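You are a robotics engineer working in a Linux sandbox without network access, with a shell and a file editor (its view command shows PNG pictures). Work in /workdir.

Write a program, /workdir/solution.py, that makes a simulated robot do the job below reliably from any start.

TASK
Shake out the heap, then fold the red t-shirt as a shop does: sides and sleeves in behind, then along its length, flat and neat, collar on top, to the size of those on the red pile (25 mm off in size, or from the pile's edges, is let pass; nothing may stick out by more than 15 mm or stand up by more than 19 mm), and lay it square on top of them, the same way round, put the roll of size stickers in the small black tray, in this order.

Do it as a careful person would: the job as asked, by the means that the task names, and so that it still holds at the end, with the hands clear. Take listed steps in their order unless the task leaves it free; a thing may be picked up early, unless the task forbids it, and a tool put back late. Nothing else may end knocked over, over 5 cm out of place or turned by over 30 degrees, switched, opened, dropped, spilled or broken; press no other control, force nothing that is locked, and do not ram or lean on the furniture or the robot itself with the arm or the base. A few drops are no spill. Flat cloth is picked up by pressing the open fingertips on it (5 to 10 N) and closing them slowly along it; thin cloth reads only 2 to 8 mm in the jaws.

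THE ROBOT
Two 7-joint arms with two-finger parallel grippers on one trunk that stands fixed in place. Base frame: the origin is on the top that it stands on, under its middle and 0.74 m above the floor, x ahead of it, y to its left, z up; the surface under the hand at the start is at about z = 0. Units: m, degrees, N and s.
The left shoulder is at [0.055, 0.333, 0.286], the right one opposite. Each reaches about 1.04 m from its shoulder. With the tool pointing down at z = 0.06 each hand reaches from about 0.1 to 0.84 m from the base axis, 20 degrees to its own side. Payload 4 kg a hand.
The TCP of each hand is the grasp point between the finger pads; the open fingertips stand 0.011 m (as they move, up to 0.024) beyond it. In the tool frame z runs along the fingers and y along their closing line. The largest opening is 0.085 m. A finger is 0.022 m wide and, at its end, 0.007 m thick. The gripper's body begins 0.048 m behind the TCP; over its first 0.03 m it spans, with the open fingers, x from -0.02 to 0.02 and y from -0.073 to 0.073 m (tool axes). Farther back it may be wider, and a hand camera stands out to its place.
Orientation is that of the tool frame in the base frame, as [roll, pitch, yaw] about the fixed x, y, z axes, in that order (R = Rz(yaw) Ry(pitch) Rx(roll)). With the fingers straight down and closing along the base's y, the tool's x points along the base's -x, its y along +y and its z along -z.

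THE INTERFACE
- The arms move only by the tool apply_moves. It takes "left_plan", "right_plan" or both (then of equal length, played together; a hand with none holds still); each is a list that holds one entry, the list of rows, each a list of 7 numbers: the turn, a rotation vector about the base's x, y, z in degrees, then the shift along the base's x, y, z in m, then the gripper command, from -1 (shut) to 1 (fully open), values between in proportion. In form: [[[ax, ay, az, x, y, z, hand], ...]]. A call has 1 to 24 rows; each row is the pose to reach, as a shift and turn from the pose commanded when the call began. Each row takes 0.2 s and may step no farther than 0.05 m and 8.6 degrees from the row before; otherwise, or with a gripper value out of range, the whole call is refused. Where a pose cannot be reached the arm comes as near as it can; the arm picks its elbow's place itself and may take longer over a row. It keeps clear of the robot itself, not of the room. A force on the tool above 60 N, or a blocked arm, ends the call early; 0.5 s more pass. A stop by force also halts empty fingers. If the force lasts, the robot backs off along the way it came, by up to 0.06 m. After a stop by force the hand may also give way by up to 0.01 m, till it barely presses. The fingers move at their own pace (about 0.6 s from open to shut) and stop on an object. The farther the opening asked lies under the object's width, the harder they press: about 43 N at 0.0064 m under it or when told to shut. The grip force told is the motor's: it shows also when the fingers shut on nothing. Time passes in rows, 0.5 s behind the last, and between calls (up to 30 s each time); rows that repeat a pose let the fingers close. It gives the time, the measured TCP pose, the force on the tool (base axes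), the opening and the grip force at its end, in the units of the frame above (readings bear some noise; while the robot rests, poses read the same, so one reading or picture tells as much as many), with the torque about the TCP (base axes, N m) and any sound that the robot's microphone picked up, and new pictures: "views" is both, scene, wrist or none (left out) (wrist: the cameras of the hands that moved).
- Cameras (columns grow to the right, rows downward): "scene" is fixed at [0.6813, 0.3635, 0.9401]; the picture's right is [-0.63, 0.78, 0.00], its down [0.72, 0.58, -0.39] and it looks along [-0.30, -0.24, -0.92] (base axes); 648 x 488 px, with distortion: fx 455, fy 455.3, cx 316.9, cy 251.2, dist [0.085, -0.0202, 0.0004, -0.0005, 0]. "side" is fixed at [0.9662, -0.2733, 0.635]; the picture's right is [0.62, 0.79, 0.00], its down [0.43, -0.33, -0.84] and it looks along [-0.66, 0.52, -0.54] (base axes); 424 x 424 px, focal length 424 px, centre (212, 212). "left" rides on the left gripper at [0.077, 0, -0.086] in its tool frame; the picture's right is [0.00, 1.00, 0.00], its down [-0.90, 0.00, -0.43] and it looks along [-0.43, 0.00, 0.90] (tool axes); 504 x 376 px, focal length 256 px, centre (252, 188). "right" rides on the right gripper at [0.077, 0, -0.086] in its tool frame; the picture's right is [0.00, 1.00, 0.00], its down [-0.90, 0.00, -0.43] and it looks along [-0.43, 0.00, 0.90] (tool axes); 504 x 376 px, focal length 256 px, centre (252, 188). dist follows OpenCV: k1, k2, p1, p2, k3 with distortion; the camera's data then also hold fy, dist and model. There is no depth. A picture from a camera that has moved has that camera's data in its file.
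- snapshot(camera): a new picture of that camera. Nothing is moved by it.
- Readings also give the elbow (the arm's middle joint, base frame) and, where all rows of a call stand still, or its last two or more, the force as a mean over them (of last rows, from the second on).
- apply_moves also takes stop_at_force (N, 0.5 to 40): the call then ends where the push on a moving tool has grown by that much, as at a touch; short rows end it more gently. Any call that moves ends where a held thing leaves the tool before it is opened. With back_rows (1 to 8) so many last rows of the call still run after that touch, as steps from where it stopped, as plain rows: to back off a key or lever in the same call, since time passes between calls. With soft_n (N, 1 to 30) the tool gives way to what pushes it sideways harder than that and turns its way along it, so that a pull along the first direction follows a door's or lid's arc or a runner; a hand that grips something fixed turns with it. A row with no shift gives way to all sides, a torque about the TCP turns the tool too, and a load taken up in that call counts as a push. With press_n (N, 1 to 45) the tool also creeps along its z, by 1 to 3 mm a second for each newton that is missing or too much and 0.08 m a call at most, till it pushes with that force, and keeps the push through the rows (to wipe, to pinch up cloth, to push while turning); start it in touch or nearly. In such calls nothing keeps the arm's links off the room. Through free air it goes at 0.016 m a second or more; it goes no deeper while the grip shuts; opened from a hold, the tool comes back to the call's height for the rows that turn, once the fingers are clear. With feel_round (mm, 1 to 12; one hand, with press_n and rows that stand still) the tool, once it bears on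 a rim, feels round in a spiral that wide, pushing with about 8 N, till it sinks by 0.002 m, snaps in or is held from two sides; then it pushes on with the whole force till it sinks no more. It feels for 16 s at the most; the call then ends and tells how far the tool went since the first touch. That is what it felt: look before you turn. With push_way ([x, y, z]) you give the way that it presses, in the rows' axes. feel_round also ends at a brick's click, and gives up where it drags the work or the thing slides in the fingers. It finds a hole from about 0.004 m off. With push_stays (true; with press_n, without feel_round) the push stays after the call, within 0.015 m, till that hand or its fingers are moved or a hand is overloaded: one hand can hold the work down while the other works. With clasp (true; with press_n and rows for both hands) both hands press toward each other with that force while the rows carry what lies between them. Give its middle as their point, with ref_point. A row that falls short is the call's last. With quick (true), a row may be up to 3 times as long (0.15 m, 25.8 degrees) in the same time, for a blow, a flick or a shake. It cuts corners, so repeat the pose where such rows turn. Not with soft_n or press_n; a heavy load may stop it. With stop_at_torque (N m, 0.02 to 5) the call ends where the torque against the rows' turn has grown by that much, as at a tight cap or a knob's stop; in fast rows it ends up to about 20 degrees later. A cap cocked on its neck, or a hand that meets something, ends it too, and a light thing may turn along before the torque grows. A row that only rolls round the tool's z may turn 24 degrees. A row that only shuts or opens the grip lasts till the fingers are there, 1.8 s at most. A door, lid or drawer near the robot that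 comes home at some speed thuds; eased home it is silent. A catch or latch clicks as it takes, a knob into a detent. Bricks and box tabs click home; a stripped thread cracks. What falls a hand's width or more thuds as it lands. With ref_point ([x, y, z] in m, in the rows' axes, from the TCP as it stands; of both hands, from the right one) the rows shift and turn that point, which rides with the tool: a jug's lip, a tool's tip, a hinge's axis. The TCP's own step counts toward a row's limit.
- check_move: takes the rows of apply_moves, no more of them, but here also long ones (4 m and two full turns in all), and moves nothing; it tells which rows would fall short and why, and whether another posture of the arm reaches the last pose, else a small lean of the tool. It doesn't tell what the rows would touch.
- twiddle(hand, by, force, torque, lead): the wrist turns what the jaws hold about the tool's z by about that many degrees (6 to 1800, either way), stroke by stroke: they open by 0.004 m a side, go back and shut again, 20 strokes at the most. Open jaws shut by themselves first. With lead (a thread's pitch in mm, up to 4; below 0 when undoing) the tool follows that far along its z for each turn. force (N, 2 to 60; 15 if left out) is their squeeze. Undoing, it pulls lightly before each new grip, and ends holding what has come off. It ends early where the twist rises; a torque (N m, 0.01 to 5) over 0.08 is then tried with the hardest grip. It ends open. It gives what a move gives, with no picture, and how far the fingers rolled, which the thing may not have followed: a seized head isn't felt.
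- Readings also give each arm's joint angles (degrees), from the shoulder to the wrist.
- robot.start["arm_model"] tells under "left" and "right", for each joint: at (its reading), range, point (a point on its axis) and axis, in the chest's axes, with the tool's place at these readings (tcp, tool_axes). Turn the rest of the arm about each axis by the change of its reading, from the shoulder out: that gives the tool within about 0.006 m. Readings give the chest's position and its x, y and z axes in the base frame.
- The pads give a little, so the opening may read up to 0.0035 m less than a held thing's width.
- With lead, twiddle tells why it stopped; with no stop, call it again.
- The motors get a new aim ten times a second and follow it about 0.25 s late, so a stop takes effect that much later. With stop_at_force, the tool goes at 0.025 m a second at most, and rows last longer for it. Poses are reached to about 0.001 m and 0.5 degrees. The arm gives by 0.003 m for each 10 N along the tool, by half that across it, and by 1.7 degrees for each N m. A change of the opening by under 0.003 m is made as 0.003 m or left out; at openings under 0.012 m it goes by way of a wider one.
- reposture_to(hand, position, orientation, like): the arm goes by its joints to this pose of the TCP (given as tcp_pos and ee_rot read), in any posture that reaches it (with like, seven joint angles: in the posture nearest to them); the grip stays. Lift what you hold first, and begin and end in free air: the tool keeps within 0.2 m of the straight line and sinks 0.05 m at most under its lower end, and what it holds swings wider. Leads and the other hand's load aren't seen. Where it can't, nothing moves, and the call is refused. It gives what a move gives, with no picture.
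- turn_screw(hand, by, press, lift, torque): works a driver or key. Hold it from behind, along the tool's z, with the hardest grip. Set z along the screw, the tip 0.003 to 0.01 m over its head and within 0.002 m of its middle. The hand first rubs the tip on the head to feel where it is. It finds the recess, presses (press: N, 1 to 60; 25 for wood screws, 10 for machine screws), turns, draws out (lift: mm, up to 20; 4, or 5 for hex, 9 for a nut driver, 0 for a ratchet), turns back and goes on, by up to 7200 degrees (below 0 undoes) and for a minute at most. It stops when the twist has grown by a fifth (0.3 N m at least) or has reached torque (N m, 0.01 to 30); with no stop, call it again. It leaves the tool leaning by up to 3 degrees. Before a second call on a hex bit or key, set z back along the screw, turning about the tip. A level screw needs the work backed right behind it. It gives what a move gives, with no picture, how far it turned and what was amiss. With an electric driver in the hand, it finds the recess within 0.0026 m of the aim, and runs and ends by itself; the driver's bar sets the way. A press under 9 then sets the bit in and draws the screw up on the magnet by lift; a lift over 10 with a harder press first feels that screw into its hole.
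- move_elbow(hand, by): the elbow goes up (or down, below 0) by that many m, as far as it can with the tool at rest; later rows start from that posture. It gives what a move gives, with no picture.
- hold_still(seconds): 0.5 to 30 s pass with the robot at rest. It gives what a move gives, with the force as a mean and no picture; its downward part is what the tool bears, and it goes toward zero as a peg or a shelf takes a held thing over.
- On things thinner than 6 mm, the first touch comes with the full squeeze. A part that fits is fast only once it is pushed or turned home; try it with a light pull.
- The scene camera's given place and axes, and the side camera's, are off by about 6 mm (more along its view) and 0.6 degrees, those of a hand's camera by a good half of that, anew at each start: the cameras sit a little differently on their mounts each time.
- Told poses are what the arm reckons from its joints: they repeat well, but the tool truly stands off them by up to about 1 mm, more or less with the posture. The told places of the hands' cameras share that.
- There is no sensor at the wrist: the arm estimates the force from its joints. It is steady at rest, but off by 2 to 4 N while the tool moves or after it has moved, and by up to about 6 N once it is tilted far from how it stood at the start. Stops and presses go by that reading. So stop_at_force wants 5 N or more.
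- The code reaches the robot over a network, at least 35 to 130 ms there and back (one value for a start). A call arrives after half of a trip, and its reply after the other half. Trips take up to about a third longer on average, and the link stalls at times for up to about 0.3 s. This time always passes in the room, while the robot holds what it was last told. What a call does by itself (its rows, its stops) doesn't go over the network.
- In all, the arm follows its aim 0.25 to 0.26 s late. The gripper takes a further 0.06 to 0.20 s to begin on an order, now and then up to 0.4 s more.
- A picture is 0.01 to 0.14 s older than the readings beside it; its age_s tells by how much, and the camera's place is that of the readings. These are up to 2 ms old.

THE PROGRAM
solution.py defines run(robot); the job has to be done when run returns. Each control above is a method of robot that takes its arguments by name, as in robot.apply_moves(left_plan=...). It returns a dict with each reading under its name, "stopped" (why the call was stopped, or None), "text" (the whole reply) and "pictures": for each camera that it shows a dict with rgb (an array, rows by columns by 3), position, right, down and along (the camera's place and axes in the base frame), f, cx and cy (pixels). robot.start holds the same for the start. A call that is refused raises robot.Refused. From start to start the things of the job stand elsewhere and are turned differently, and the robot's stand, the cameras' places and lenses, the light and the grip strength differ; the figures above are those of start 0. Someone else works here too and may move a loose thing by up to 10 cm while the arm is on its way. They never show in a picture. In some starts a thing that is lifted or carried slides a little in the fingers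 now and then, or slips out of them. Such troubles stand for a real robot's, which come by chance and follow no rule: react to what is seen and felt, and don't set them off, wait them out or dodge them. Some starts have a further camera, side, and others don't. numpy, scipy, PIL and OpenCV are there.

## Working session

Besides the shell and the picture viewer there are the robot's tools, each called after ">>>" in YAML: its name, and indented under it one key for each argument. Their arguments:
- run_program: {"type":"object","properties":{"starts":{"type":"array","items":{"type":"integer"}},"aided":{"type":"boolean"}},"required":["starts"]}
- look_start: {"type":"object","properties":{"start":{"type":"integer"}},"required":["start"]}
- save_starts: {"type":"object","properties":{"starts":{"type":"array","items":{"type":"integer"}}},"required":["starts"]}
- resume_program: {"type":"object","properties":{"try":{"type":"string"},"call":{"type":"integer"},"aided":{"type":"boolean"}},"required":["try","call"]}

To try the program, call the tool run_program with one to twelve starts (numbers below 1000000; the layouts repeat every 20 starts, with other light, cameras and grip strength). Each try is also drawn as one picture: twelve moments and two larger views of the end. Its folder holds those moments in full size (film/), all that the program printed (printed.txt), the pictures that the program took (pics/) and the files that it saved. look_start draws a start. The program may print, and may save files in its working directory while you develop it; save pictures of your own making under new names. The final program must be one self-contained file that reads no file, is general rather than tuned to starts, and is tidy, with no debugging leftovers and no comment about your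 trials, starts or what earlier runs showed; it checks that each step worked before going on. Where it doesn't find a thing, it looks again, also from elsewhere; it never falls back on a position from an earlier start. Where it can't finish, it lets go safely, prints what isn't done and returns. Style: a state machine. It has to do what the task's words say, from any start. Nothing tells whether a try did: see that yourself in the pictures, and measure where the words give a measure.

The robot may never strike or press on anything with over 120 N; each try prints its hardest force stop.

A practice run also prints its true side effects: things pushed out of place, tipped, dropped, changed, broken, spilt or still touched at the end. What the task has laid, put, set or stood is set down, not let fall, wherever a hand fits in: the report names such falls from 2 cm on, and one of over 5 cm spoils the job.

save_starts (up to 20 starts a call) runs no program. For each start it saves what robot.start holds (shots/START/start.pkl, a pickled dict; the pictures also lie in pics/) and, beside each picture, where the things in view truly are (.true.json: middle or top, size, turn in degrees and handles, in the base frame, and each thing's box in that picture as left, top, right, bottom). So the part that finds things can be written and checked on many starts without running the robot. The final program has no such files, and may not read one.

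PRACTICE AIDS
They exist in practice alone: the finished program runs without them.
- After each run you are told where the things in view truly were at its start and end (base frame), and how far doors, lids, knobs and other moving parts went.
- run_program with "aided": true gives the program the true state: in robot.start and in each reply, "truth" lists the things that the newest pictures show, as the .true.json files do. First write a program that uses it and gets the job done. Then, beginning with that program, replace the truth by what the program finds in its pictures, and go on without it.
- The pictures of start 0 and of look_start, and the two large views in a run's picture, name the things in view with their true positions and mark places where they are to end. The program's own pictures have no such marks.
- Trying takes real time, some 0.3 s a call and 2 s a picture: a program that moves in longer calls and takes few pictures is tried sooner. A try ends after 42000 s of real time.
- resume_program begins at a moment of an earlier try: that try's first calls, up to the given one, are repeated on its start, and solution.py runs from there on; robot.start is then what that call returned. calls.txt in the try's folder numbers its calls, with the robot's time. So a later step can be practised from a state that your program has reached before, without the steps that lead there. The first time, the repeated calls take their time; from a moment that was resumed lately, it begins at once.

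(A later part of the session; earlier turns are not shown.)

```bash
cd /workdir; cat src/75_length.py src/40_cloth.py src/10_motion.py
```

```text
    # ---- folding along the length

    def fold_length(self):
        """Lift the collar end by the shoulders and turn it over onto the hem."""
        cloth = self.see_shirt(0.0)
        show(self.arms, 'sides in')
        strip = Box(self.frame.at(HEM[0] / 2, 0), self.frame.way, HEM[0], 2 * self.half_width()).fitted(cloth.mask, cloth.seen)
        if strip is None:
            raise Trouble('the folded sides are not seen')
        top = strip.edge(cloth.mask, cloth.seen, 0, -1, 0.06)
        near, far = (strip.edge(cloth.mask, cloth.seen, 1, sign, span=0.9) for sign in (1, -1))
        log('strip', strip.middle, heading(strip.way), strip.length, strip.width, 'top', top[::3, 1], 'near', near[::2, 1], 'far', far[::2, 1])
        if abs(strip.width - self.pile.width) > 0.04 or abs(strip.length - HEM[0]) > 0.05:
            raise Trouble('the sides are not folded in to the width of the pile', 'start_over')
        self.strip_width = strip.width
        neck = strip.at(-strip.length / 2, (near[1:5, 1].mean() - far[1:5, 1].mean()) / 2)
        hem = self.hem = strip.at(strip.length / 2, (near[-4:, 1].max() - far[-4:, 1].max()) / 2)
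        frame, slant = Box(neck, unit(hem - neck), 0, 0), strip.way - normal(strip.way)
        corner = cloth.tip(slant)
        half = (near[1:5, 1].mean() + far[1:5, 1].mean()) / 2
        bites = {}
        for hand, least in (('left', 0.0032), ('right', 0.0026)):
            side = strip.local(neck)[1] - SIDE[hand] * (half - 0.024)
            shoulder = strip.at(-np.interp(side, top[:, 0], top[:, 1]), side)
            room = self.pile.distance([shoulder]) - KNUCKLE
            # A tilt takes room, and far to the right the wrists would meet.
            tilt = np.clip(min(100 * (neck[1] + 0.26), 1000 * (room - 0.014)), 0, 5)
            log('room', hand, room)
            bites[hand] = Bite(shoulder, frame.way, 0.038, tilt, (least, 0.002), None, APART[hand], np.clip(room, 0.0, 0.016))
        self.take_edges(**bites)
        slack = {'left': [0.0, -0.001], 'right': [0.004, -0.007]}
        held_at = {h: frame.local(self.arms.tip(h)[:2]) - slack[h] for h in HANDS}
        fold = self.pile.length + 0.028
        drag = min(frame.at(2 * fold, 0)[1] - 0.26, frame.at(fold, 0)[1] - self.pile_side() - 0.03)
        log('held at', held_at, 'fold', fold, 'drag', drag, 'neck', neck, 'hem', hem)

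        def station(crease, share, z):
            """The hands at a share of the collar end's length from the crease: -1 as it lay, 1 turned over."""
            apart = np.clip(0.33 - share / 1.5, 0, 1)
            return {h: to(above(crease.at(share * (fold - held_at[h][0]), held_at[h][1]), z), lean=apart * APART[h]) for h in HANDS}

        def carry(stations, back=None, **options):
            if not self.carry(stations, 0.2, **options):
                holding = [h for h in HANDS if self.holds(h)]
                self.move({h: back[h] for h in holding if back}, 0.2)
                self.let_go(HANDS)
                raise Trouble('the collar end has slipped from the fingers', 'draw_back')

        crease = Box(frame.at(fold - drag, 0), frame.way, 0, 0)
        begin, end = (station(Box(frame.at(fold - moved, 0), frame.way, 0, 0), -1, PILE_TOP + 0.07) for moved in (0, drag + 0.015))
        carry([begin, end])
        show(self.arms, 'dragged')
        over = [station(crease, share, z) for share, z in ((-0.75, 0.13), (0.0, 0.17), (0.4, 0.14))]
        carry(over + [{h: to() for h in HANDS}], end, views='wrist')
        moved = Cloth(self.views(['left']), self.bench(), 0.008).tip(slant, corner - drag * frame.way, 0.07)
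        log('hem corner', corner - drag * frame.way, moved)
        self.hem_corner = moved
        if moved is not None:
            hem = hem + moved - corner
            way = unit(hem - frame.at(-drag, 0))
            crease = Box(hem - (HEM[0] - fold) * way, way, 0, 0)
        carry([station(crease, 0.7, 0.09), station(crease, 1.0, 0.018)], end)
        show(self.arms, 'turned over')
        self.let_go({h: crease.way for h in HANDS}, 0.03)
        show(self.arms, 'let go')
        self.packet = Box(crease.at(fold / 2 - 0.008, 0), -crease.way, fold - 0.025, strip.width)
        return 'stack'

    def draw_back(self):
        """Tow the shirt by its hem back to where it lay with its sides folded in."""
        way = self.frame.way
        self.stand_aside('right')
        view, = self.look(left=[self.lifted('left'), peer('left', self.hem - 0.25 * way, 0.55, 180)])
        cloth = Cloth([view], self.bench())
        if len(cloth.rim) == 0:
            raise Trouble('the hem is not seen')
        end = cloth.rim[(cloth.rim - cloth.tip(way)) @ way > -0.07]
        across = end @ normal(way)
        middle = end[np.argmin(np.abs(across - (across.min() + across.max()) / 2))]
        log('draw back', middle, self.hem)
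        self.take_edges(left=Bite(middle, -way, 0.036, 4, (0.002, 0.002)))
        home = self.hem + self.arms.tip('left')[:2] - middle
        self.move({'left': [self.lifted('left', 0.02), to(above(home, 0.02)), to(above(home, 0.01))]}, 0.15)
        self.let_go({'left': way})
        show(self.arms, 'drawn back')
        return 'fold_length'


# The flat shirt, as (down from the collar's peaks, across from the middle).
PRINT_AREA = 0.02
NECK = [(0.025, 0.0), (0.019, 0.042), (0.0, 0.076), (0.013, 0.094)]
SEAM, CUFF_TOP, CUFF_LOW, ARMPIT, HEM = (0.056, 0.218), (0.155, 0.384), (0.278, 0.31), (0.263, 0.257), (0.672, 0.252)


def trace(corners, side=1, step=0.01):
    """Evenly spaced points along a line through corners, on one side of the shirt."""
    corners = np.array(corners) * [1, side]
    way = np.r_[0, np.cumsum(np.linalg.norm(np.diff(corners, axis=0), axis=1))]
    at = np.arange(0, way[-1], step)
    return np.c_[np.interp(at, way, corners[:, 0]), np.interp(at, way, corners[:, 1])]


def frame_through(marks, places):
    """The shirt's frame that puts two of its points on two places, as well as can be."""
    marks, places = np.array(marks), np.array(places)[:, :2]
    way = along(heading(places[1] - places[0]) - heading(marks[1] - marks[0]))
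    return Box(places.mean(0) - marks.mean(0) @ np.array([way, normal(way)]), way, 0, 0)


def cuff_of(frame):
    """The tip of the sleeve on the minus side of a flat shirt, and the way it points."""
    return frame.at(CUFF_TOP[0], -CUFF_TOP[1]), -unit(normal(frame.way) + 0.3 * frame.way)


class Cloth:
    """The loose shirt as some views show it within a region of the table."""

    def __init__(self, views, region, z=0.003):
        plans = [view.plan(z) for view in views]
        for plan in plans:
            plan.seen &= region
        self.plan = Plan.merge(plans)
        self.seen = self.plan.seen
        parts = blobs(self.plan.cloth(), 0.003)
        self.mask = parts[0] if parts else np.zeros_like(self.seen)
        for plan in plans:
            self.mask &= ~plan.seen | morph(plan.cloth(), cv2.MORPH_DILATE, 0.005)
        self.sure = morph(self.seen, cv2.MORPH_ERODE, 0.0075)
        rim = outline(self.mask)
        self.rim = rim[sample(self.sure, rim) > 0.5]
        marks = np.ones(self.mask.shape, np.uint8)
        marks[tuple(np.round(cells(self.rim)).astype(int).T)] = 0
        self.to_rim = cv2.distanceTransform(marks, cv2.DIST_L2, 5) * CELL

    def fit(self, shape, guess, shift, turn):
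        """Lay an outline on the cloth's rim, near a guess. Gives the frame and the mean miss."""
        costs = np.where(self.sure, np.minimum(self.to_rim, 0.025), 0.01).astype(np.float32)
        pivot = shape.mean(0)
        centre, angle = guess.at(*pivot), heading(guess.way)
        for count in (10, 3, 3):
            steps = np.linspace(-1, 1, 2 * count + 1)
            shifts = np.stack(np.meshgrid(steps, steps), -1).reshape(-1, 2) * shift + centre
            angles = angle + turn * np.linspace(-1, 1, min(2 * count + 1, 13))
            misses = np.array([sample(costs, shifts[:, None] + (shape - pivot) @ np.array([along(a), along(a + 90)])).mean(1)
                               for a in angles])
            i, j = np.unravel_index(misses.argmin(), misses.shape)
            centre, angle, shift, turn = shifts[j], angles[i], 1.2 * shift / count, turn / 4
        frame = Box(centre - pivot @ np.array([along(angle), along(angle + 90)]), along(angle), 0, 0)
        return frame, float(misses.min())

    def tip(self, way, near=None, reach=1.0):
        """The point of the rim farthest along way (within reach of near); None if there is no rim."""
        rim = self.rim if near is None else self.rim[np.linalg.norm(self.rim - near, axis=1) < reach]
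        if len(rim) == 0:
            return None
        lead = rim @ unit(way)
        best = rim[lead.argmax()]
        return rim[(lead > lead.max() - 0.003) & (np.linalg.norm(rim - best, axis=1) < 0.02)].mean(0)

    def inward(self, point, radius=0.04):
        """The way from a point of the rim into the cloth."""
        close = self.mask & (np.linalg.norm(GRID - point, axis=-1) < radius)
        return unit(GRID[close].mean(0) - point) if close.any() else np.zeros(2)

    def lobes(self):
        """The bits that stand out from a heap, those that stand out most first."""
        middle = GRID[self.mask].mean(0)
        reach = np.linalg.norm(self.rim - middle, axis=1)
        tips = []
        for i in np.argsort(-reach):
            if all(np.linalg.norm(self.rim[i] - tip) > 0.07 for tip in tips):
                tips.append(self.rim[i])
        return tips

    def ink(self):
        """The area of the print's sun and waves that shows."""
        inked = morph(self.plan.teal | self.plan.bright, cv2.MORPH_OPEN, 0.0075)
        return area(inked & morph(self.mask, cv2.MORPH_ERODE, 0.01))

    def shows_print(self):
        return self.ink() > 0.15 * PRINT_AREA

    def spill(self, shirt):
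        """How far plain cloth shows beyond the print, which runs over the foot of a folded shirt."""
        foot = Box(shirt.at(0.21, 0), shirt.way, 0.12, 0.14)
        return area(self.plan.red & polygon(foot.corners())) / foot.width

    def strays(self, box):
        """How far the cloth reaches beyond a box."""
        return float((np.abs(box.local(self.rim)) - [box.length / 2, box.width / 2]).max(initial=0.0))


class Relief:
    """The height of the cloth on the pile: the level at which its grain agrees best between three views along the pile."""

    def __init__(self, views, pile):
        down, across = (np.arange(-size / 2 - 0.01, size / 2 + 0.01, 0.0015) for size in (pile.length, pile.width))
        self.places = pile.at(down[:, None, None], across[None, :, None])
        self.levels = PILE_TOP + np.arange(-0.006, 0.07, 0.002)
        middle, scores = self.sweep(views[1]), 0.0
        for view in views[::2]:   # the camera does not sit quite as told, so a view may be off sideways
            trials = [self.agreement(middle, self.sweep(view, 0.0007 * k * normal(pile.way))) for k in range(-2, 3)]
            scores += max(trials, key=lambda trial: trial.max(0).mean()) / 2
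        heights, best = self.levels[scores.argmax(0)], scores.max(0)
        rival = np.where(np.abs(self.levels[:, None, None] - heights) > 0.009, scores, -1).max(0)
        sure = (best > 0.3) & (best > rival + 0.12) & self.is_red(views[1], heights)
        surface = np.median(heights[sure]) if sure.any() else PILE_TOP
        self.rise = ndimage.grey_opening(np.where(sure, heights - surface, 0.0), size=7)

    def is_red(self, view, heights):
        """Which places lie well within plain red cloth; the table and the print mislead."""
        at = view.pixels(np.dstack([self.places, heights])).astype(np.float32)
        image = cv2.remap(view.image, at[..., 0], at[..., 1], cv2.INTER_LINEAR)
        return ndimage.binary_erosion(Plan(image[..., :3], image[..., 3] > 0.99, None).red, iterations=2)

    def sweep(self, view, shift=0.0):
        """The view's grain as it looks from above, for each level."""
        grain, shape = view.grain(), self.places.shape[:2]
        maps = (view.pixels(np.dstack([self.places + shift, np.full(shape, z)])).astype(np.float32) for z in self.levels)
        return [cv2.remap(grain, at[..., 0], at[..., 1], cv2.INTER_CUBIC) for at in maps]

    @staticmethod
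    def agreement(firsts, seconds):
        def near(layer):
            return cv2.GaussianBlur(layer, (0, 0), 5)

        return np.array([near(a * b) / np.sqrt(near(a * a) * near(b * b) + 1e-4) for a, b in zip(firsts, seconds)])

    def bumps(self, height):
        """The places that stand up from the surface by more than this, the highest first."""
        rise, found = np.where(self.rise > height, ndimage.gaussian_filter(self.rise, 3) + 1, 0), []
        while rise.any():
            found.append(self.places[np.unravel_index(rise.argmax(), rise.shape)])
            rise[np.linalg.norm(self.places - found[-1], axis=-1) < 0.035] = 0
        return found
from collections import Counter, namedtuple
from contextlib import suppress

import cv2
import numpy as np
from scipy import ndimage
from scipy.spatial import cKDTree
from scipy.spatial.transform import Rotation

HANDS = ('left', 'right')
SIDE = {'left': 1.0, 'right': -1.0}
SHOULDER = {'left': np.array([0.06, 0.33, 0.286]), 'right': np.array([0.06, -0.33, 0.286])}
UPPER_ARM, FOREARM, WRIST_TO_TIP = 0.42, 0.314, 0.334
TIP = 0.024          # the shut fingertips stand this far beyond the TCP
WIDE = 0.085
POINT_DOWN = Rotation.from_euler('xyz', [180, 0, 180], degrees=True)


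def unit(v):
    v = np.asarray(v, float)
    return v / (np.linalg.norm(v) + 1e-12)


def heading(v):
    return float(np.degrees(np.arctan2(v[1], v[0])))


def along(degrees):
    return np.array([np.cos(np.radians(degrees)), np.sin(np.radians(degrees))])


def normal(v):
    return np.array([-v[1], v[0]])


def wrap(angle, centre=0.0, period=360.0):
    return centre + (angle - centre + period / 2) % period - period / 2


def above(p, z):
    return np.array([p[0], p[1], z])


def tool_rotation(yaw, lean):
    """The tool pointing down, turned by yaw, then leaning by the level vector lean (degrees)."""
    tip = Rotation.from_rotvec(np.radians([lean[1], -lean[0], 0.0]))
    return tip * Rotation.from_euler('z', yaw, degrees=True) * POINT_DOWN


def reaches(hand, p, leans):
    """For each lean: can the arm put its fingertips at p, with its elbow up?"""
    angle = np.radians(np.linalg.norm(leans, axis=1)) + 1e-9
    axis = np.c_[np.radians(leans) * (np.sin(angle) / angle)[:, None], -np.cos(angle)]
    wrist = p - WRIST_TO_TIP * axis - SHOULDER[hand]
    span, radius = np.linalg.norm(wrist, axis=1), np.hypot(wrist[:, 0], wrist[:, 1])
    bend = (span ** 2 + FOREARM ** 2 - UPPER_ARM ** 2) / (2 * span * FOREARM)
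    slope = np.arctan2(wrist[:, 2], radius) - np.arccos(np.clip(bend, -1, 1))
    forearm = np.c_[wrist[:, :2] * (np.cos(slope) / radius)[:, None], np.sin(slope)]
    straight = (forearm * axis).sum(1) > np.cos(np.radians(108))
    return (span > 0.255) & (span < 0.715) & (radius > 0.10) & straight


LEAN_STEPS = np.array(sorted(np.arange(-45, 120, 0.5), key=abs))


def least_lean(hand, p, lean=(0.0, 0.0), way=None):
    """The lean nearest to the wanted one, changed along way, with which p is in reach (or None)."""
    outward = unit((p - SHOULDER[hand])[:2])
    way = outward if way is None else way * np.sign(way @ outward + 1e-9)
    leans = np.asarray(lean) + LEAN_STEPS[:, None] * way
    good = reaches(hand, p, leans)
    return leans[good.argmax()] if good.any() else None


def wrist_roll(hand, p, yaw, lean):
    """About where the arm's last joint stands in this pose; it ends at 175 degrees either way."""
    wrist = (p - SHOULDER[hand])[:2] - WRIST_TO_TIP * np.radians(lean)
    return 180 + SIDE[hand] * (heading(wrist) - yaw + 0.3 * (lean @ normal(unit(wrist))))


def to(p=None, yaw=None, gap=None, lean=None, rows=1):
    """A waypoint of the fingertips; what is left out stays, but a new place is met upright if it can be."""
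    if lean is None and p is not None:
        lean = (0.0, 0.0)
    return {'p': p, 'yaw': yaw, 'lean': lean, 'gap': gap, 'rows': rows}


class Arms:
    """Moves the fingertips of one or both hands through waypoints."""

    def __init__(self, robot):
        self.robot = robot
        self.reply = robot.start
        self.gap = {h: self.width(h) if self.width(h) > 0.016 else 0.0 for h in HANDS}

    def width(self, hand):
        return self.reply[hand + '_grip_width']

    def force(self, hand):
        return np.array(self.reply[hand + '_force'])

    def tcp(self, hand):
        turn = Rotation.from_euler('xyz', self.reply[hand + '_ee_rot'], degrees=True)
        return np.array(self.reply[hand + '_tcp_pos']), turn

    def state(self, hand):
        """x, y, z of the fingertips, yaw, lean (two numbers) and opening."""
        p, turn = self.tcp(hand)
        axis = turn.apply([0, 0, 1])
        lean = unit(axis[:2]) * np.degrees(np.arccos(np.clip(-axis[2], -1, 1)))
        yaw = -np.degrees((tool_rotation(0, lean).inv() * turn).as_rotvec()[2])
        return np.r_[p + TIP * axis, wrap(yaw, 160 * SIDE[hand]), lean, self.gap[hand]]

    def tip(self, hand):
        return self.state(hand)[:3]

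    def unwind(self, hand, state):
        """Go to a state in the elbow-up posture that all other moves count on."""
        azimuth = -SIDE[hand] * heading(state[:3] - SHOULDER[hand])
        like = [azimuth, 15, 0, 85, 0, 80, wrap(180 - azimuth - SIDE[hand] * state[3])]
        place, turn = self.pose(hand, state)
        self.reply = self.robot.reposture_to(hand=hand, position=place.tolist(), like=like,
                                             orientation=turn.as_euler('xyz', degrees=True).tolist())

    def keep_elbow_up(self, hand):
        """Bring back an elbow that has swung aside, if the hand is open and in free air; if need be farther from the shoulder."""
        for limit, radius in ((40, 0.0), (80, 0.42)):
            state = self.state(hand)
            if abs(self.reply[hand + '_joint angles'][2]) < limit or state[6] < 0.06 or state[2] < 0.28:
                return
            log('unwinding', hand, self.reply[hand + '_joint angles'])
            outward = state[:2] - SHOULDER[hand][:2]
            state[:2] += unit(outward) * max(0.0, radius - np.linalg.norm(outward))
            with suppress(self.robot.Refused):
                self.unwind(hand, state)

    @staticmethod
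    def pose(hand, state):
        lean = least_lean(hand, state[:3], state[4:6])
        turn = tool_rotation(state[3], state[4:6] if lean is None else lean)
        return state[:3] - TIP * turn.apply([0, 0, 1]), turn

    def leg(self, begin, end, step, turn, least):
        """Evenly spaced rows from one state of the hands to the next."""
        share = np.linspace(0, 1, 17)
        cost = np.full(len(share) - 1, 1e-6)
        for h in begin:
            poses = [self.pose(h, begin[h] + u * (end[h] - begin[h])) for u in share]
            cost = np.maximum(cost, [max(np.linalg.norm(b[0] - a[0]) / step, np.degrees((b[1] * a[1].inv()).magnitude()) / turn)
                                     for a, b in zip(poses, poses[1:])])
        total = np.r_[0, np.cumsum(cost)]
        count = max(least, int(np.ceil(total[-1])))
        shares = np.interp(np.arange(1, count + 1) / count, total / total[-1], share)
        return [{h: begin[h] + u * (end[h] - begin[h]) for h in begin} for u in shares]

    def move(self, ways, speed=0.24, views=None, within=0.015, **options):
        """Run the waypoints of each hand in step. False if the move was stopped or fell short."""
        if not ways:
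            return True
        ways = {h: w if isinstance(w, list) else [w] for h, w in ways.items()}
        quick = speed > 0.25
        now = {h: self.state(h) for h in ways}
        rows = []
        for i in range(max(len(w) for w in ways.values())):
            goal, least = {h: s.copy() for h, s in now.items()}, 1
            for h, way in ways.items():
                point = way[i] if i < len(way) else to()
                least = max(least, point['rows'])
                for key, part in (('p', slice(0, 3)), ('yaw', 3), ('lean', slice(4, 6)), ('gap', 6)):
                    if point[key] is not None:
                        goal[h][part] = point[key]
            rows += self.leg(now, goal, 0.2 * speed, 17.0 if quick else 7.6, least)
            now = goal
        if quick:
            options['quick'] = True
        while rows:
            rows = self.play(rows, 3 if quick else 1, views, options)
            if self.reply['stopped']:
                return False
        return 'press_n' in options or all(np.linalg.norm(self.tip(h) - now[h][:3]) < within for h in ways)

    def play(self, rows, scale, views, options):
        """Send as many rows as one call takes; gives back the rest."""
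        origin = {h: self.tcp(h) for h in rows[0]}
        last, plans, rest = dict(origin), {h: [] for h in origin}, list(rows)
        for _ in range(24):
            poses = {h: self.pose(h, rest[0][h]) for h in origin}
            turns = {h: (poses[h][1] * last[h][1].inv()).as_rotvec() for h in origin}
            excess = max(max(np.linalg.norm(poses[h][0] - last[h][0]) / 0.0498, np.degrees(np.linalg.norm(turns[h])) / 8.5)
                         for h in origin) / scale
            share = 1 / np.ceil(max(excess, 1))
            for h, (p, turn) in origin.items():
                last[h] = (last[h][0] + share * (poses[h][0] - last[h][0]), Rotation.from_rotvec(share * turns[h]) * last[h][1])
                self.gap[h] = rest[0][h][6]
                grip = np.clip(2 * self.gap[h] / WIDE - 1, -1, 1)
                plans[h].append(np.r_[np.degrees((last[h][1] * turn.inv()).as_rotvec()), last[h][0] - p, grip].tolist())
            if share == 1:
                rest.pop(0)
            if not rest:
                options = dict(options, views=views) if views else options
                break
        self.reply = self.robot.apply_moves(**{h + '_plan': [plan] for h, plan in plans.items()}, **options)
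        return rest
```

```bash
cd /workdir; grep -h "roll grip" runs/*/printed.txt | awk '{print $NF}' | sort -n | uniq -c | tail -40; grep -n "ROLL_SIZE" src/30_things.py; ls runs | tail -20; for s in 100 105 106 111 112 116 109; do echo "== $s"; cat runs/023_start$s/printed.txt | uniq -c; done
```

```text
017_start97
017_start99
018_start95
019_start95
020_start95
021_start95
022_start95
023_start100
023_start103
023_start104
023_start105
023_start106
023_start109
023_start110
023_start111
023_start112
023_start114
023_start116
023_start118
024_start114
== 100
      1 Setback in flatten: the shirt does not lie flat on the pile.
     19 Setback in take_off: the shirt cannot be pinched.
      1 Not done: the shirt does not lie folded on the pile.
== 105
      1 Setback in inspect: the shirt does not lie square on the pile.
      2 Setback in take_shoulder: the shirt does not lie spread between a cuff and its hem.
      1 Setback in take_shoulder: the shirt was lifted by its other sleeve.
      1 Setback in fold_length: the collar end has slipped from the fingers.
      1 Done.
== 106
      1 Setback in fold_near: a layer of the hem has slipped from the fingers.
      3 Setback in fold_far: the far corners have moved.
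      1 Setback in take_shoulder: the shirt does not lie spread between a cuff and its hem.
      1 Done.
== 111
      1 Setback in fold_near: a layer of the hem has slipped from the fingers.
      1 Setback in flatten: the shirt does not lie flat on the pile.
      1 Setback in shake: the shirt did not hang from a corner.
      1 Setback in take_shoulder: the shirt does not lie spread between a cuff and its hem.
      1 Not done: the shirt does not lie folded on the pile; the roll of stickers is not in the tray.
== 112
      1 Setback in fold_length: the collar end has slipped from the fingers.
      1 Setback in flatten: the shirt does not lie flat on the pile.
      2 Setback in take_shoulder: the shirt does not lie spread between a cuff and its hem.
      1 Not done: the shirt does not lie folded on the pile; the roll of stickers is not in the tray.
== 116
      1 Setback in flatten: the shirt does not lie flat on the pile.
      1 Setback in shake: the shirt did not hang from a corner.
      2 Setback in take_shoulder: the shirt does not lie spread between a cuff and its hem.
      1 Setback in take_shoulder: the shirt was lifted by its other sleeve.
      1 Not done: the shirt does not lie folded on the pile; the roll of stickers is not in the tray.
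== 109
      1 Setback in spread: the cloth has slipped from the fingers.
      1 Done.
```

```bash
cd /workdir; grep -rh "roll grip" runs/ --include=printed.txt | head; grep -n "ROLL_SIZE" src/*.py; cat runs/024_start114/printed.txt; cat tmp/probe_tail.py; ls runs/023_start100; ls runs/023_start100/pics | wc -l; tail -30 runs/023_start100/calls.txt
```

```text
src/20_vision.py:8:PILE_TOP, TRAY_SIZE, TRAY_TOP, ROLL_SIZE, ROLL_TOP, BASKET_TOP = 0.039, 0.11, 0.025, 0.052, 0.028, 0.10
src/55_small.py:27:        self.move({'left': [at(roll, 0.0), to(gap=ROLL_SIZE - 0.004, rows=4), to(rows=2)]}, 0.15)
src/55_small.py:39:        self.let_go(['left'], gap=ROLL_SIZE + 0.014, rise=0.08)
src/55_small.py:96:        if np.abs(tray.local(self.roll)).max() > (TRAY_SIZE - ROLL_SIZE) / 2:
clock: 31.8
left_tcp_pos: [0.5586, 0.225, 0.0339]
left_ee_rot: [179.5, 0.0, 11.9]
left_force: [0.2, 1.5, 0.9]
left_mean force: [0.42, 1.4, 0.82]
left_wrist_torque: [-0.4, -0.06, 0.03]
left_grip_width: 0.0509
left_gripper_force: 5.8
left_joint angles: [-7.0, 50.5, -31.2, 92.2, 32.8, 46.5, -49.8]
left_elbow: [0.379, 0.375, 0.5559]
right_tcp_pos: [0.3709, -0.389, 0.485]
right_ee_rot: [-179.7, -11.9, -90.2]
right_force: [0.7, -0.5, 1.7]
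right_mean force: [0.69, -0.47, 1.62]
right_wrist_torque: [0.13, 0.17, -0.06]
right_grip_width: 0.0851
right_gripper_force: 0.2
right_joint angles: [8.0, 0.6, 7.5, 74.4, 12.2, 104.5, -87.5]
right_elbow: [0.0661, -0.3351, 0.7071]
left joints allow a turn about the tool's z of: [250.0, -200.0]
chest position: [-0.0, -0.0001, 0.2859]
chest axes: [[1.0, 0.0, 0.0], [0.0, 1.0, 0.0], [0.0, 0.0, 1.0]]
start 0.0509 5.8 [0.2, 1.5, 0.9] [0.5586 0.2248 0.0099]
0.048 0.0509 5.3 [0.2, 1.9, 1.1] [0.5586 0.2249 0.0099]
0.045 0.0509 20.5 [0.4, 1.9, 0.7] [0.5586 0.2249 0.01  ]
0.042 0.0509 20.6 [0.4, 2.2, 0.8] [0.5586 0.2249 0.01  ]
0.03 0.0509 20.9 [0.4, 2.2, 0.6] [0.5586 0.2249 0.01  ]


def run(robot):
    """Probe: readings while the roll is in the jaws."""
    job = Job(robot)
    tell = lambda tag: print(tag, job.arms.reply['left_grip_width'], job.arms.reply['left_gripper_force'], job.arms.reply['left_force'], np.round(job.arms.tip('left'), 4))
    print(robot.start['text'][:1500])
    tell('start')
    for gap in (0.048, 0.045, 0.042, 0.03):
        job.move({'left': to(gap=gap, rows=4)})
        tell(gap)
calls.txt
film
film.png
pics
printed.txt
solution.py
96
241 545.5 s apply_moves
242 546.3 s apply_moves
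243 547.2 s apply_moves
244 548.3 s apply_moves
245 551.7 s apply_moves
246 554.4 s apply_moves
247 555.7 s apply_moves
248 556.4 s apply_moves
249 557.4 s apply_moves
250 560.8 s apply_moves
251 563.1 s apply_moves
252 566.4 s apply_moves
253 567.9 s apply_moves
254 570.0 s apply_moves
255 571.6 s apply_moves
256 573.3 s apply_moves
257 575.1 s apply_moves
258 576.5 s apply_moves
259 579.9 s apply_moves
260 583.0 s apply_moves
261 585.6 s apply_moves
262 587.8 s apply_moves
263 590.8 s apply_moves
264 592.5 s apply_moves
265 596.1 s apply_moves
266 599.1 s apply_moves
267 600.1 s apply_moves
268 602.8 s apply_moves
269 605.0 s apply_moves
270 606.3 s apply_moves
```

View /workdir/runs/023_start100/film.png

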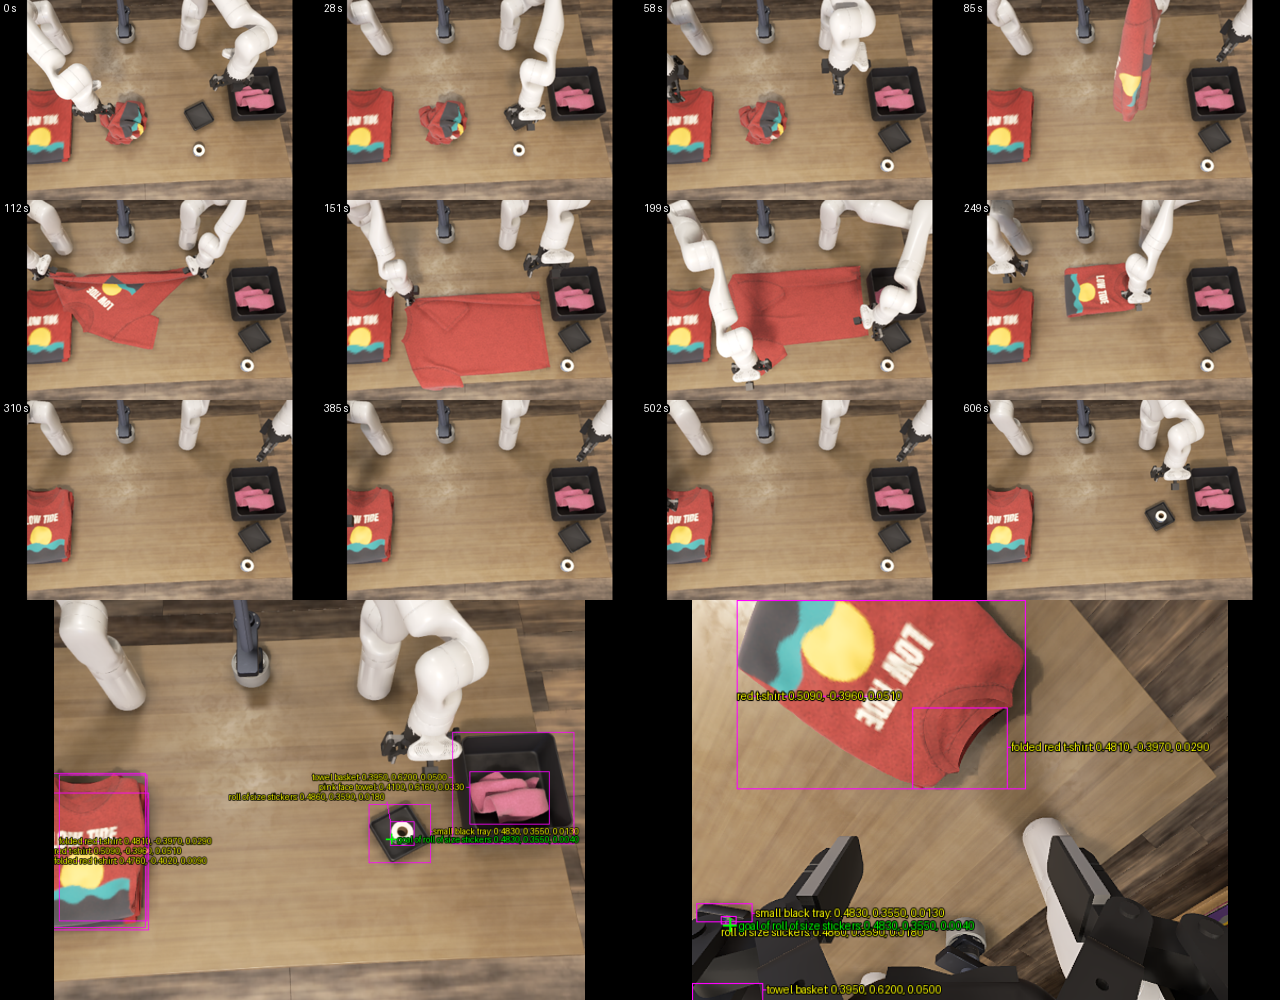

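```bash
cd /workdir; ls runs/023_start106/pics | tr '\n' ' '; echo; cat mont.py; head -5 runs/023_start106/calls.txt; ls runs/023_start106/film
```

```text
000_left.json 000_left.png 000_right.json 000_right.png 000_scene.json 000_scene.png 000_side.json 000_side.png 005_left.json 005_left.png 005_right.json 005_right.png 006_left.json 006_left.png 006_right.json 006_right.png 010_left.json 010_left.png 012_left.json 012_left.png 019_left.json 019_left.png 026_left.json 026_left.png 026_right.json 026_right.png 028_left.json 028_left.png 028_right.json 028_right.png 029_left.json 029_left.png 029_right.json 029_right.png 033_right.json 033_right.png 043_left.json 043_left.png 046_left.json 046_left.png 059_right.json 059_right.png 062_right.json 062_right.png 073_left.json 073_left.png 084_left.json 084_left.png 084_right.json 084_right.png 091_right.json 091_right.png 099_left.json 099_left.png 102_left.json 102_left.png 113_right.json 113_right.png 115_right.json 115_right.png 126_left.json 126_left.png 136_left.json 136_left.png 136_right.json 136_right.png 138_left.json 138_left.png 138_right.json 138_right.png 140_left.json 140_left.png 140_right.json 140_right.png 141_left.json 141_left.png 141_right.json 141_right.png 142_left.json 142_left.png 142_right.json 142_right.png 143_left.json 143_left.png 143_right.json 143_right.png 149_left.json 149_left.png 149_right.json 149_right.png 154_right.json 154_right.png 162_left.json 162_left.png 164_left.json 164_left.png 174_right.json 174_right.png 182_left.json 182_left.png 182_right.json 182_right.png 185_right.json 185_right.png 193_left.json 193_left.png 196_left.json 196_left.png 205_right.json 205_right.png 208_right.json 208_right.png 218_left.json 218_left.png 227_left.json 227_left.png 227_right.json 227_right.png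 230_left.json 230_left.png 230_right.json 230_right.png 242_left.json 242_left.png 242_right.json 242_right.png 249_left.json 249_left.png 249_right.json 249_right.png 254_left.json 254_left.png 254_right.json 254_right.png 296_right.json 296_right.png 297_right.json 297_right.png 298_right.json 298_right.png 299_right.json 299_right.png 301_left.json 301_left.png 307_left.json 307_left.png 308_left.json 308_left.png 309_left.json 309_left.png 314_left.json 314_left.png 
import pickle,cv2,numpy as np
for g in range(2):
    ims=[]
    for s in range(g*10,g*10+10):
        d=pickle.load(open(f'shots/{s}/start.pkl','rb'))
        p=d['pictures']['scene']
        print(s,list(d['pictures']),p['rgb'].shape,np.round(p['position'],3),np.round(p['along'],2),p['f'],d['left_tcp_pos'],d['right_tcp_pos'])
        im=cv2.resize(p['rgb'][:,:,::-1],(648,488)).copy()
        cv2.putText(im,str(s),(10,30),0,1,(0,255,0),2)
        ims.append(im)
    ims+= [np.zeros_like(ims[0])]*2
    cv2.imwrite(f'pics/m{g}.png',np.vstack([np.hstack(ims[i*3:i*3+3]) for i in range(4)]))
1 7.8 s reposture_to
2 16.4 s reposture_to
3 17.6 s apply_moves
4 20.6 s apply_moves
5 23.0 s reposture_to
00_0s.png
01_29s.png
02_68s.png
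03_93s.png
04_120s.png
05_162s.png
06_232s.png
07_301s.png
08_379s.png
09_470s.png
10_656s.png
11_761s.png
```

```bash
cd /workdir; python - <<'E'
import cv2,numpy as np
d='runs/023_start106/pics/'
n=['136_left','136_right','138_left','138_right','140_left','140_right','141_left','141_right']
ims=[cv2.putText(cv2.imread(d+k+'.png'),k,(5,20),0,.6,(0,255,0),2) for k in n]
cv2.imwrite('tmp/a.png',np.vstack([np.hstack(ims[:4]),np.hstack(ims[4:])]))
E
cat vis7.py; cat vis.py | head -40
```

```text
"""measure the final stacks of a run made with the tidy build"""
import sys,glob,warnings,importlib.util; warnings.simplefilter('ignore')
import numpy as np, cv2
from dev import load, lab
spec=importlib.util.spec_from_file_location('P','/workdir/solution.py'); P=importlib.util.module_from_spec(spec); spec.loader.exec_module(P)
run=int(sys.argv[1])
S=sorted(int(d.split('start')[1]) for d in glob.glob(f'/workdir/runs/{run:03d}_start*'))
def ortho(pic,box,z,px=0.001,m=0.05):
    v=P.View(pic,0.085)
    d,a=np.meshgrid(np.arange(-box.length/2-m,box.length/2+m,px)[:460],np.arange(-box.width/2-m,box.width/2+m,px)[:385],indexing='ij')
    pts=box.middle+d[...,None]*box.way+a[...,None]*P.normal(box.way)
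    at=v.pixels(np.dstack([pts,np.full(d.shape,z)])).astype(np.float32)
    im=cv2.remap(np.ascontiguousarray(np.asarray(pic['rgb'])[...,::-1]),at[...,0],at[...,1],cv2.INTER_CUBIC)
    im=np.clip(im.astype(np.float32)*150/np.percentile(im[...,2],70),0,255).astype(np.uint8)
    for g,c in ((0,(0,255,0)),(0.025,(255,128,0))):
        cv2.rectangle(im,(int((m-g)/px),int((m-g)/px)),(int((m+box.width+g)/px),int((m+box.length+g)/px)),c,1)
    return cv2.copyMakeBorder(im,0,460-im.shape[0],0,385-im.shape[1],cv2.BORDER_CONSTANT)
T=[]
for s in S:
    R=sorted(glob.glob(f'/workdir/runs/{run:03d}_start{s}/pics/*_right.png'))
    box=P.find_pile(P.View(load(R[2]),0.085)); pic=load(R[-1])
    c=P.Cloth([P.View(pic,0.085)],P.GRID_X>0.125,0.059); sh=P.find_print(c.plan); f=box.fitted(c.mask,c.seen)
    loc=box.local(c.rim)
    print(s,'pile %.3fx%.3f'%(box.length,box.width),'stack','%.3fx%.3f'%(f.length,f.width) if f else None,
      'beyond collar/foot/sides mm',np.round(1000*np.array([-loc[:,0].min()-box.length/2,loc[:,0].max()-box.length/2,-loc[:,1].min()-box.width/2,loc[:,1].max()-box.width/2])),
      'print off mm',np.round(1000*box.local(sh.middle)),'turn %.1f'%P.wrap(P.heading(sh.way)-P.heading(box.way)),'ink %.4f spill %.4f'%(c.ink(),c.spill(sh)))
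    T.append(lab(ortho(pic,box,0.059),str(s)))
T+=[T[0]*0]*(-len(T)%4)
cv2.imwrite('/workdir/tmp/a.png',np.vstack([np.hstack(T[i:i+4]) for i in range(0,len(T),4)]))
import sys,time,re,ast,warnings; warnings.simplefilter('ignore')
from dev import *
for f in sorted(glob.glob('/workdir/src/[1-4]*.py')): exec(open(f).read())
def classes(plan):
    im=np.clip(plan.colour*[150,125,95],0,255).astype(np.uint8); c=im.copy()//2
    for m,col in((plan.red,(255,0,0)),(plan.yellow,(255,255,0)),(plan.teal,(0,255,255)),(plan.dark,(0,0,255)),(plan.bright,(255,255,255))): c[m]=col
    c[~plan.seen]//=3
    return im,c
def up(im,x=(0.0,1.0),y=(-0.85,1.05)):
    a=np.round(cells([[x[0],y[0]],[x[1],y[1]]])).astype(int); return np.ascontiguousarray(im[a[0,0]:a[1,0],a[0,1]:a[1,1]][::-1,::-1,::-1])
def pics(run,s,h): return sorted(glob.glob(f'/workdir/runs/{run:03d}_start{s}/pics/*_{h}.png'))
def pair(run,s,k,x=(0.1,0.85),y=None,z=0.005):
    """merged top view of the k-th reply that has both hand cameras"""
    F=[f for f in pics(run,s,'left') if os.path.exists(f.replace('left','right'))]
    P=Plan.merge([View(load(F[k].replace('left',h)),0.085).plan(z) for h in HANDS]); c=(load(F[k])['position'][1]+load(F[k].replace('left','right'))['position'][1])/2
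    return lab(up(classes(P)[0],x,y or (c-0.44,c+0.44)),f'{s} {F[k][-12:-9]}')
def pairs(run,s): return [f for f in pics(run,s,'left') if os.path.exists(f.replace('left','right'))]
def stage(run,s):
    """pictures by stage: near folded, sides in, turned over (scene), packet, over pile, on pile, stacked"""
    out={}; F=pairs(run,s); P={f:(load(f),load(f.replace('left','right'))) for f in F}
    looks=[f for f in F[4:] if all(0.5<p['position'][2]<0.56 for p in P[f]) and int(f[-12:-9])>55 and not os.path.exists(f.replace('left','scene'))]
    sc=[f for f in F if os.path.exists(f.replace('left','scene')) and int(f[-12:-9])>55]
    before=[f for f in looks if not sc or f<sc[0]]
    if before: out['near']=before[0]
    if len(before)>1: out['strip']=before[-1]
    if sc: out['turned']=sc[0]; out['packet']=[f for f in F if f>sc[0]][0]
    if len(sc)>2: out['over'],out['on']=sc[-2:]; out['stacked']=[f for f in F if f>sc[-1]][0]
    return out
def top(f,hands,z,x,y,k=2,name=''):
    P=Plan.merge([View(load(f.replace('left',h)),0.085).plan(z) for h in hands])
    return lab(cv2.resize(up(classes(P)[0],x,y),None,fx=k,fy=k),name)
def grid(T,n,path='/workdir/tmp/a.png'):
    h=min(t.shape[0] for t in T); w=min(t.shape[1] for t in T); T=[t[:h,:w] for t in T]; T+=[T[0]*0]*(-len(T)%n)
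    cv2.imwrite(path,np.vstack([np.hstack(T[i:i+n]) for i in range(0,len(T),n)]))
def runs(run): return sorted(int(d.split('start')[1]) for d in glob.glob(f'/workdir/runs/{run:03d}_start*'))
```

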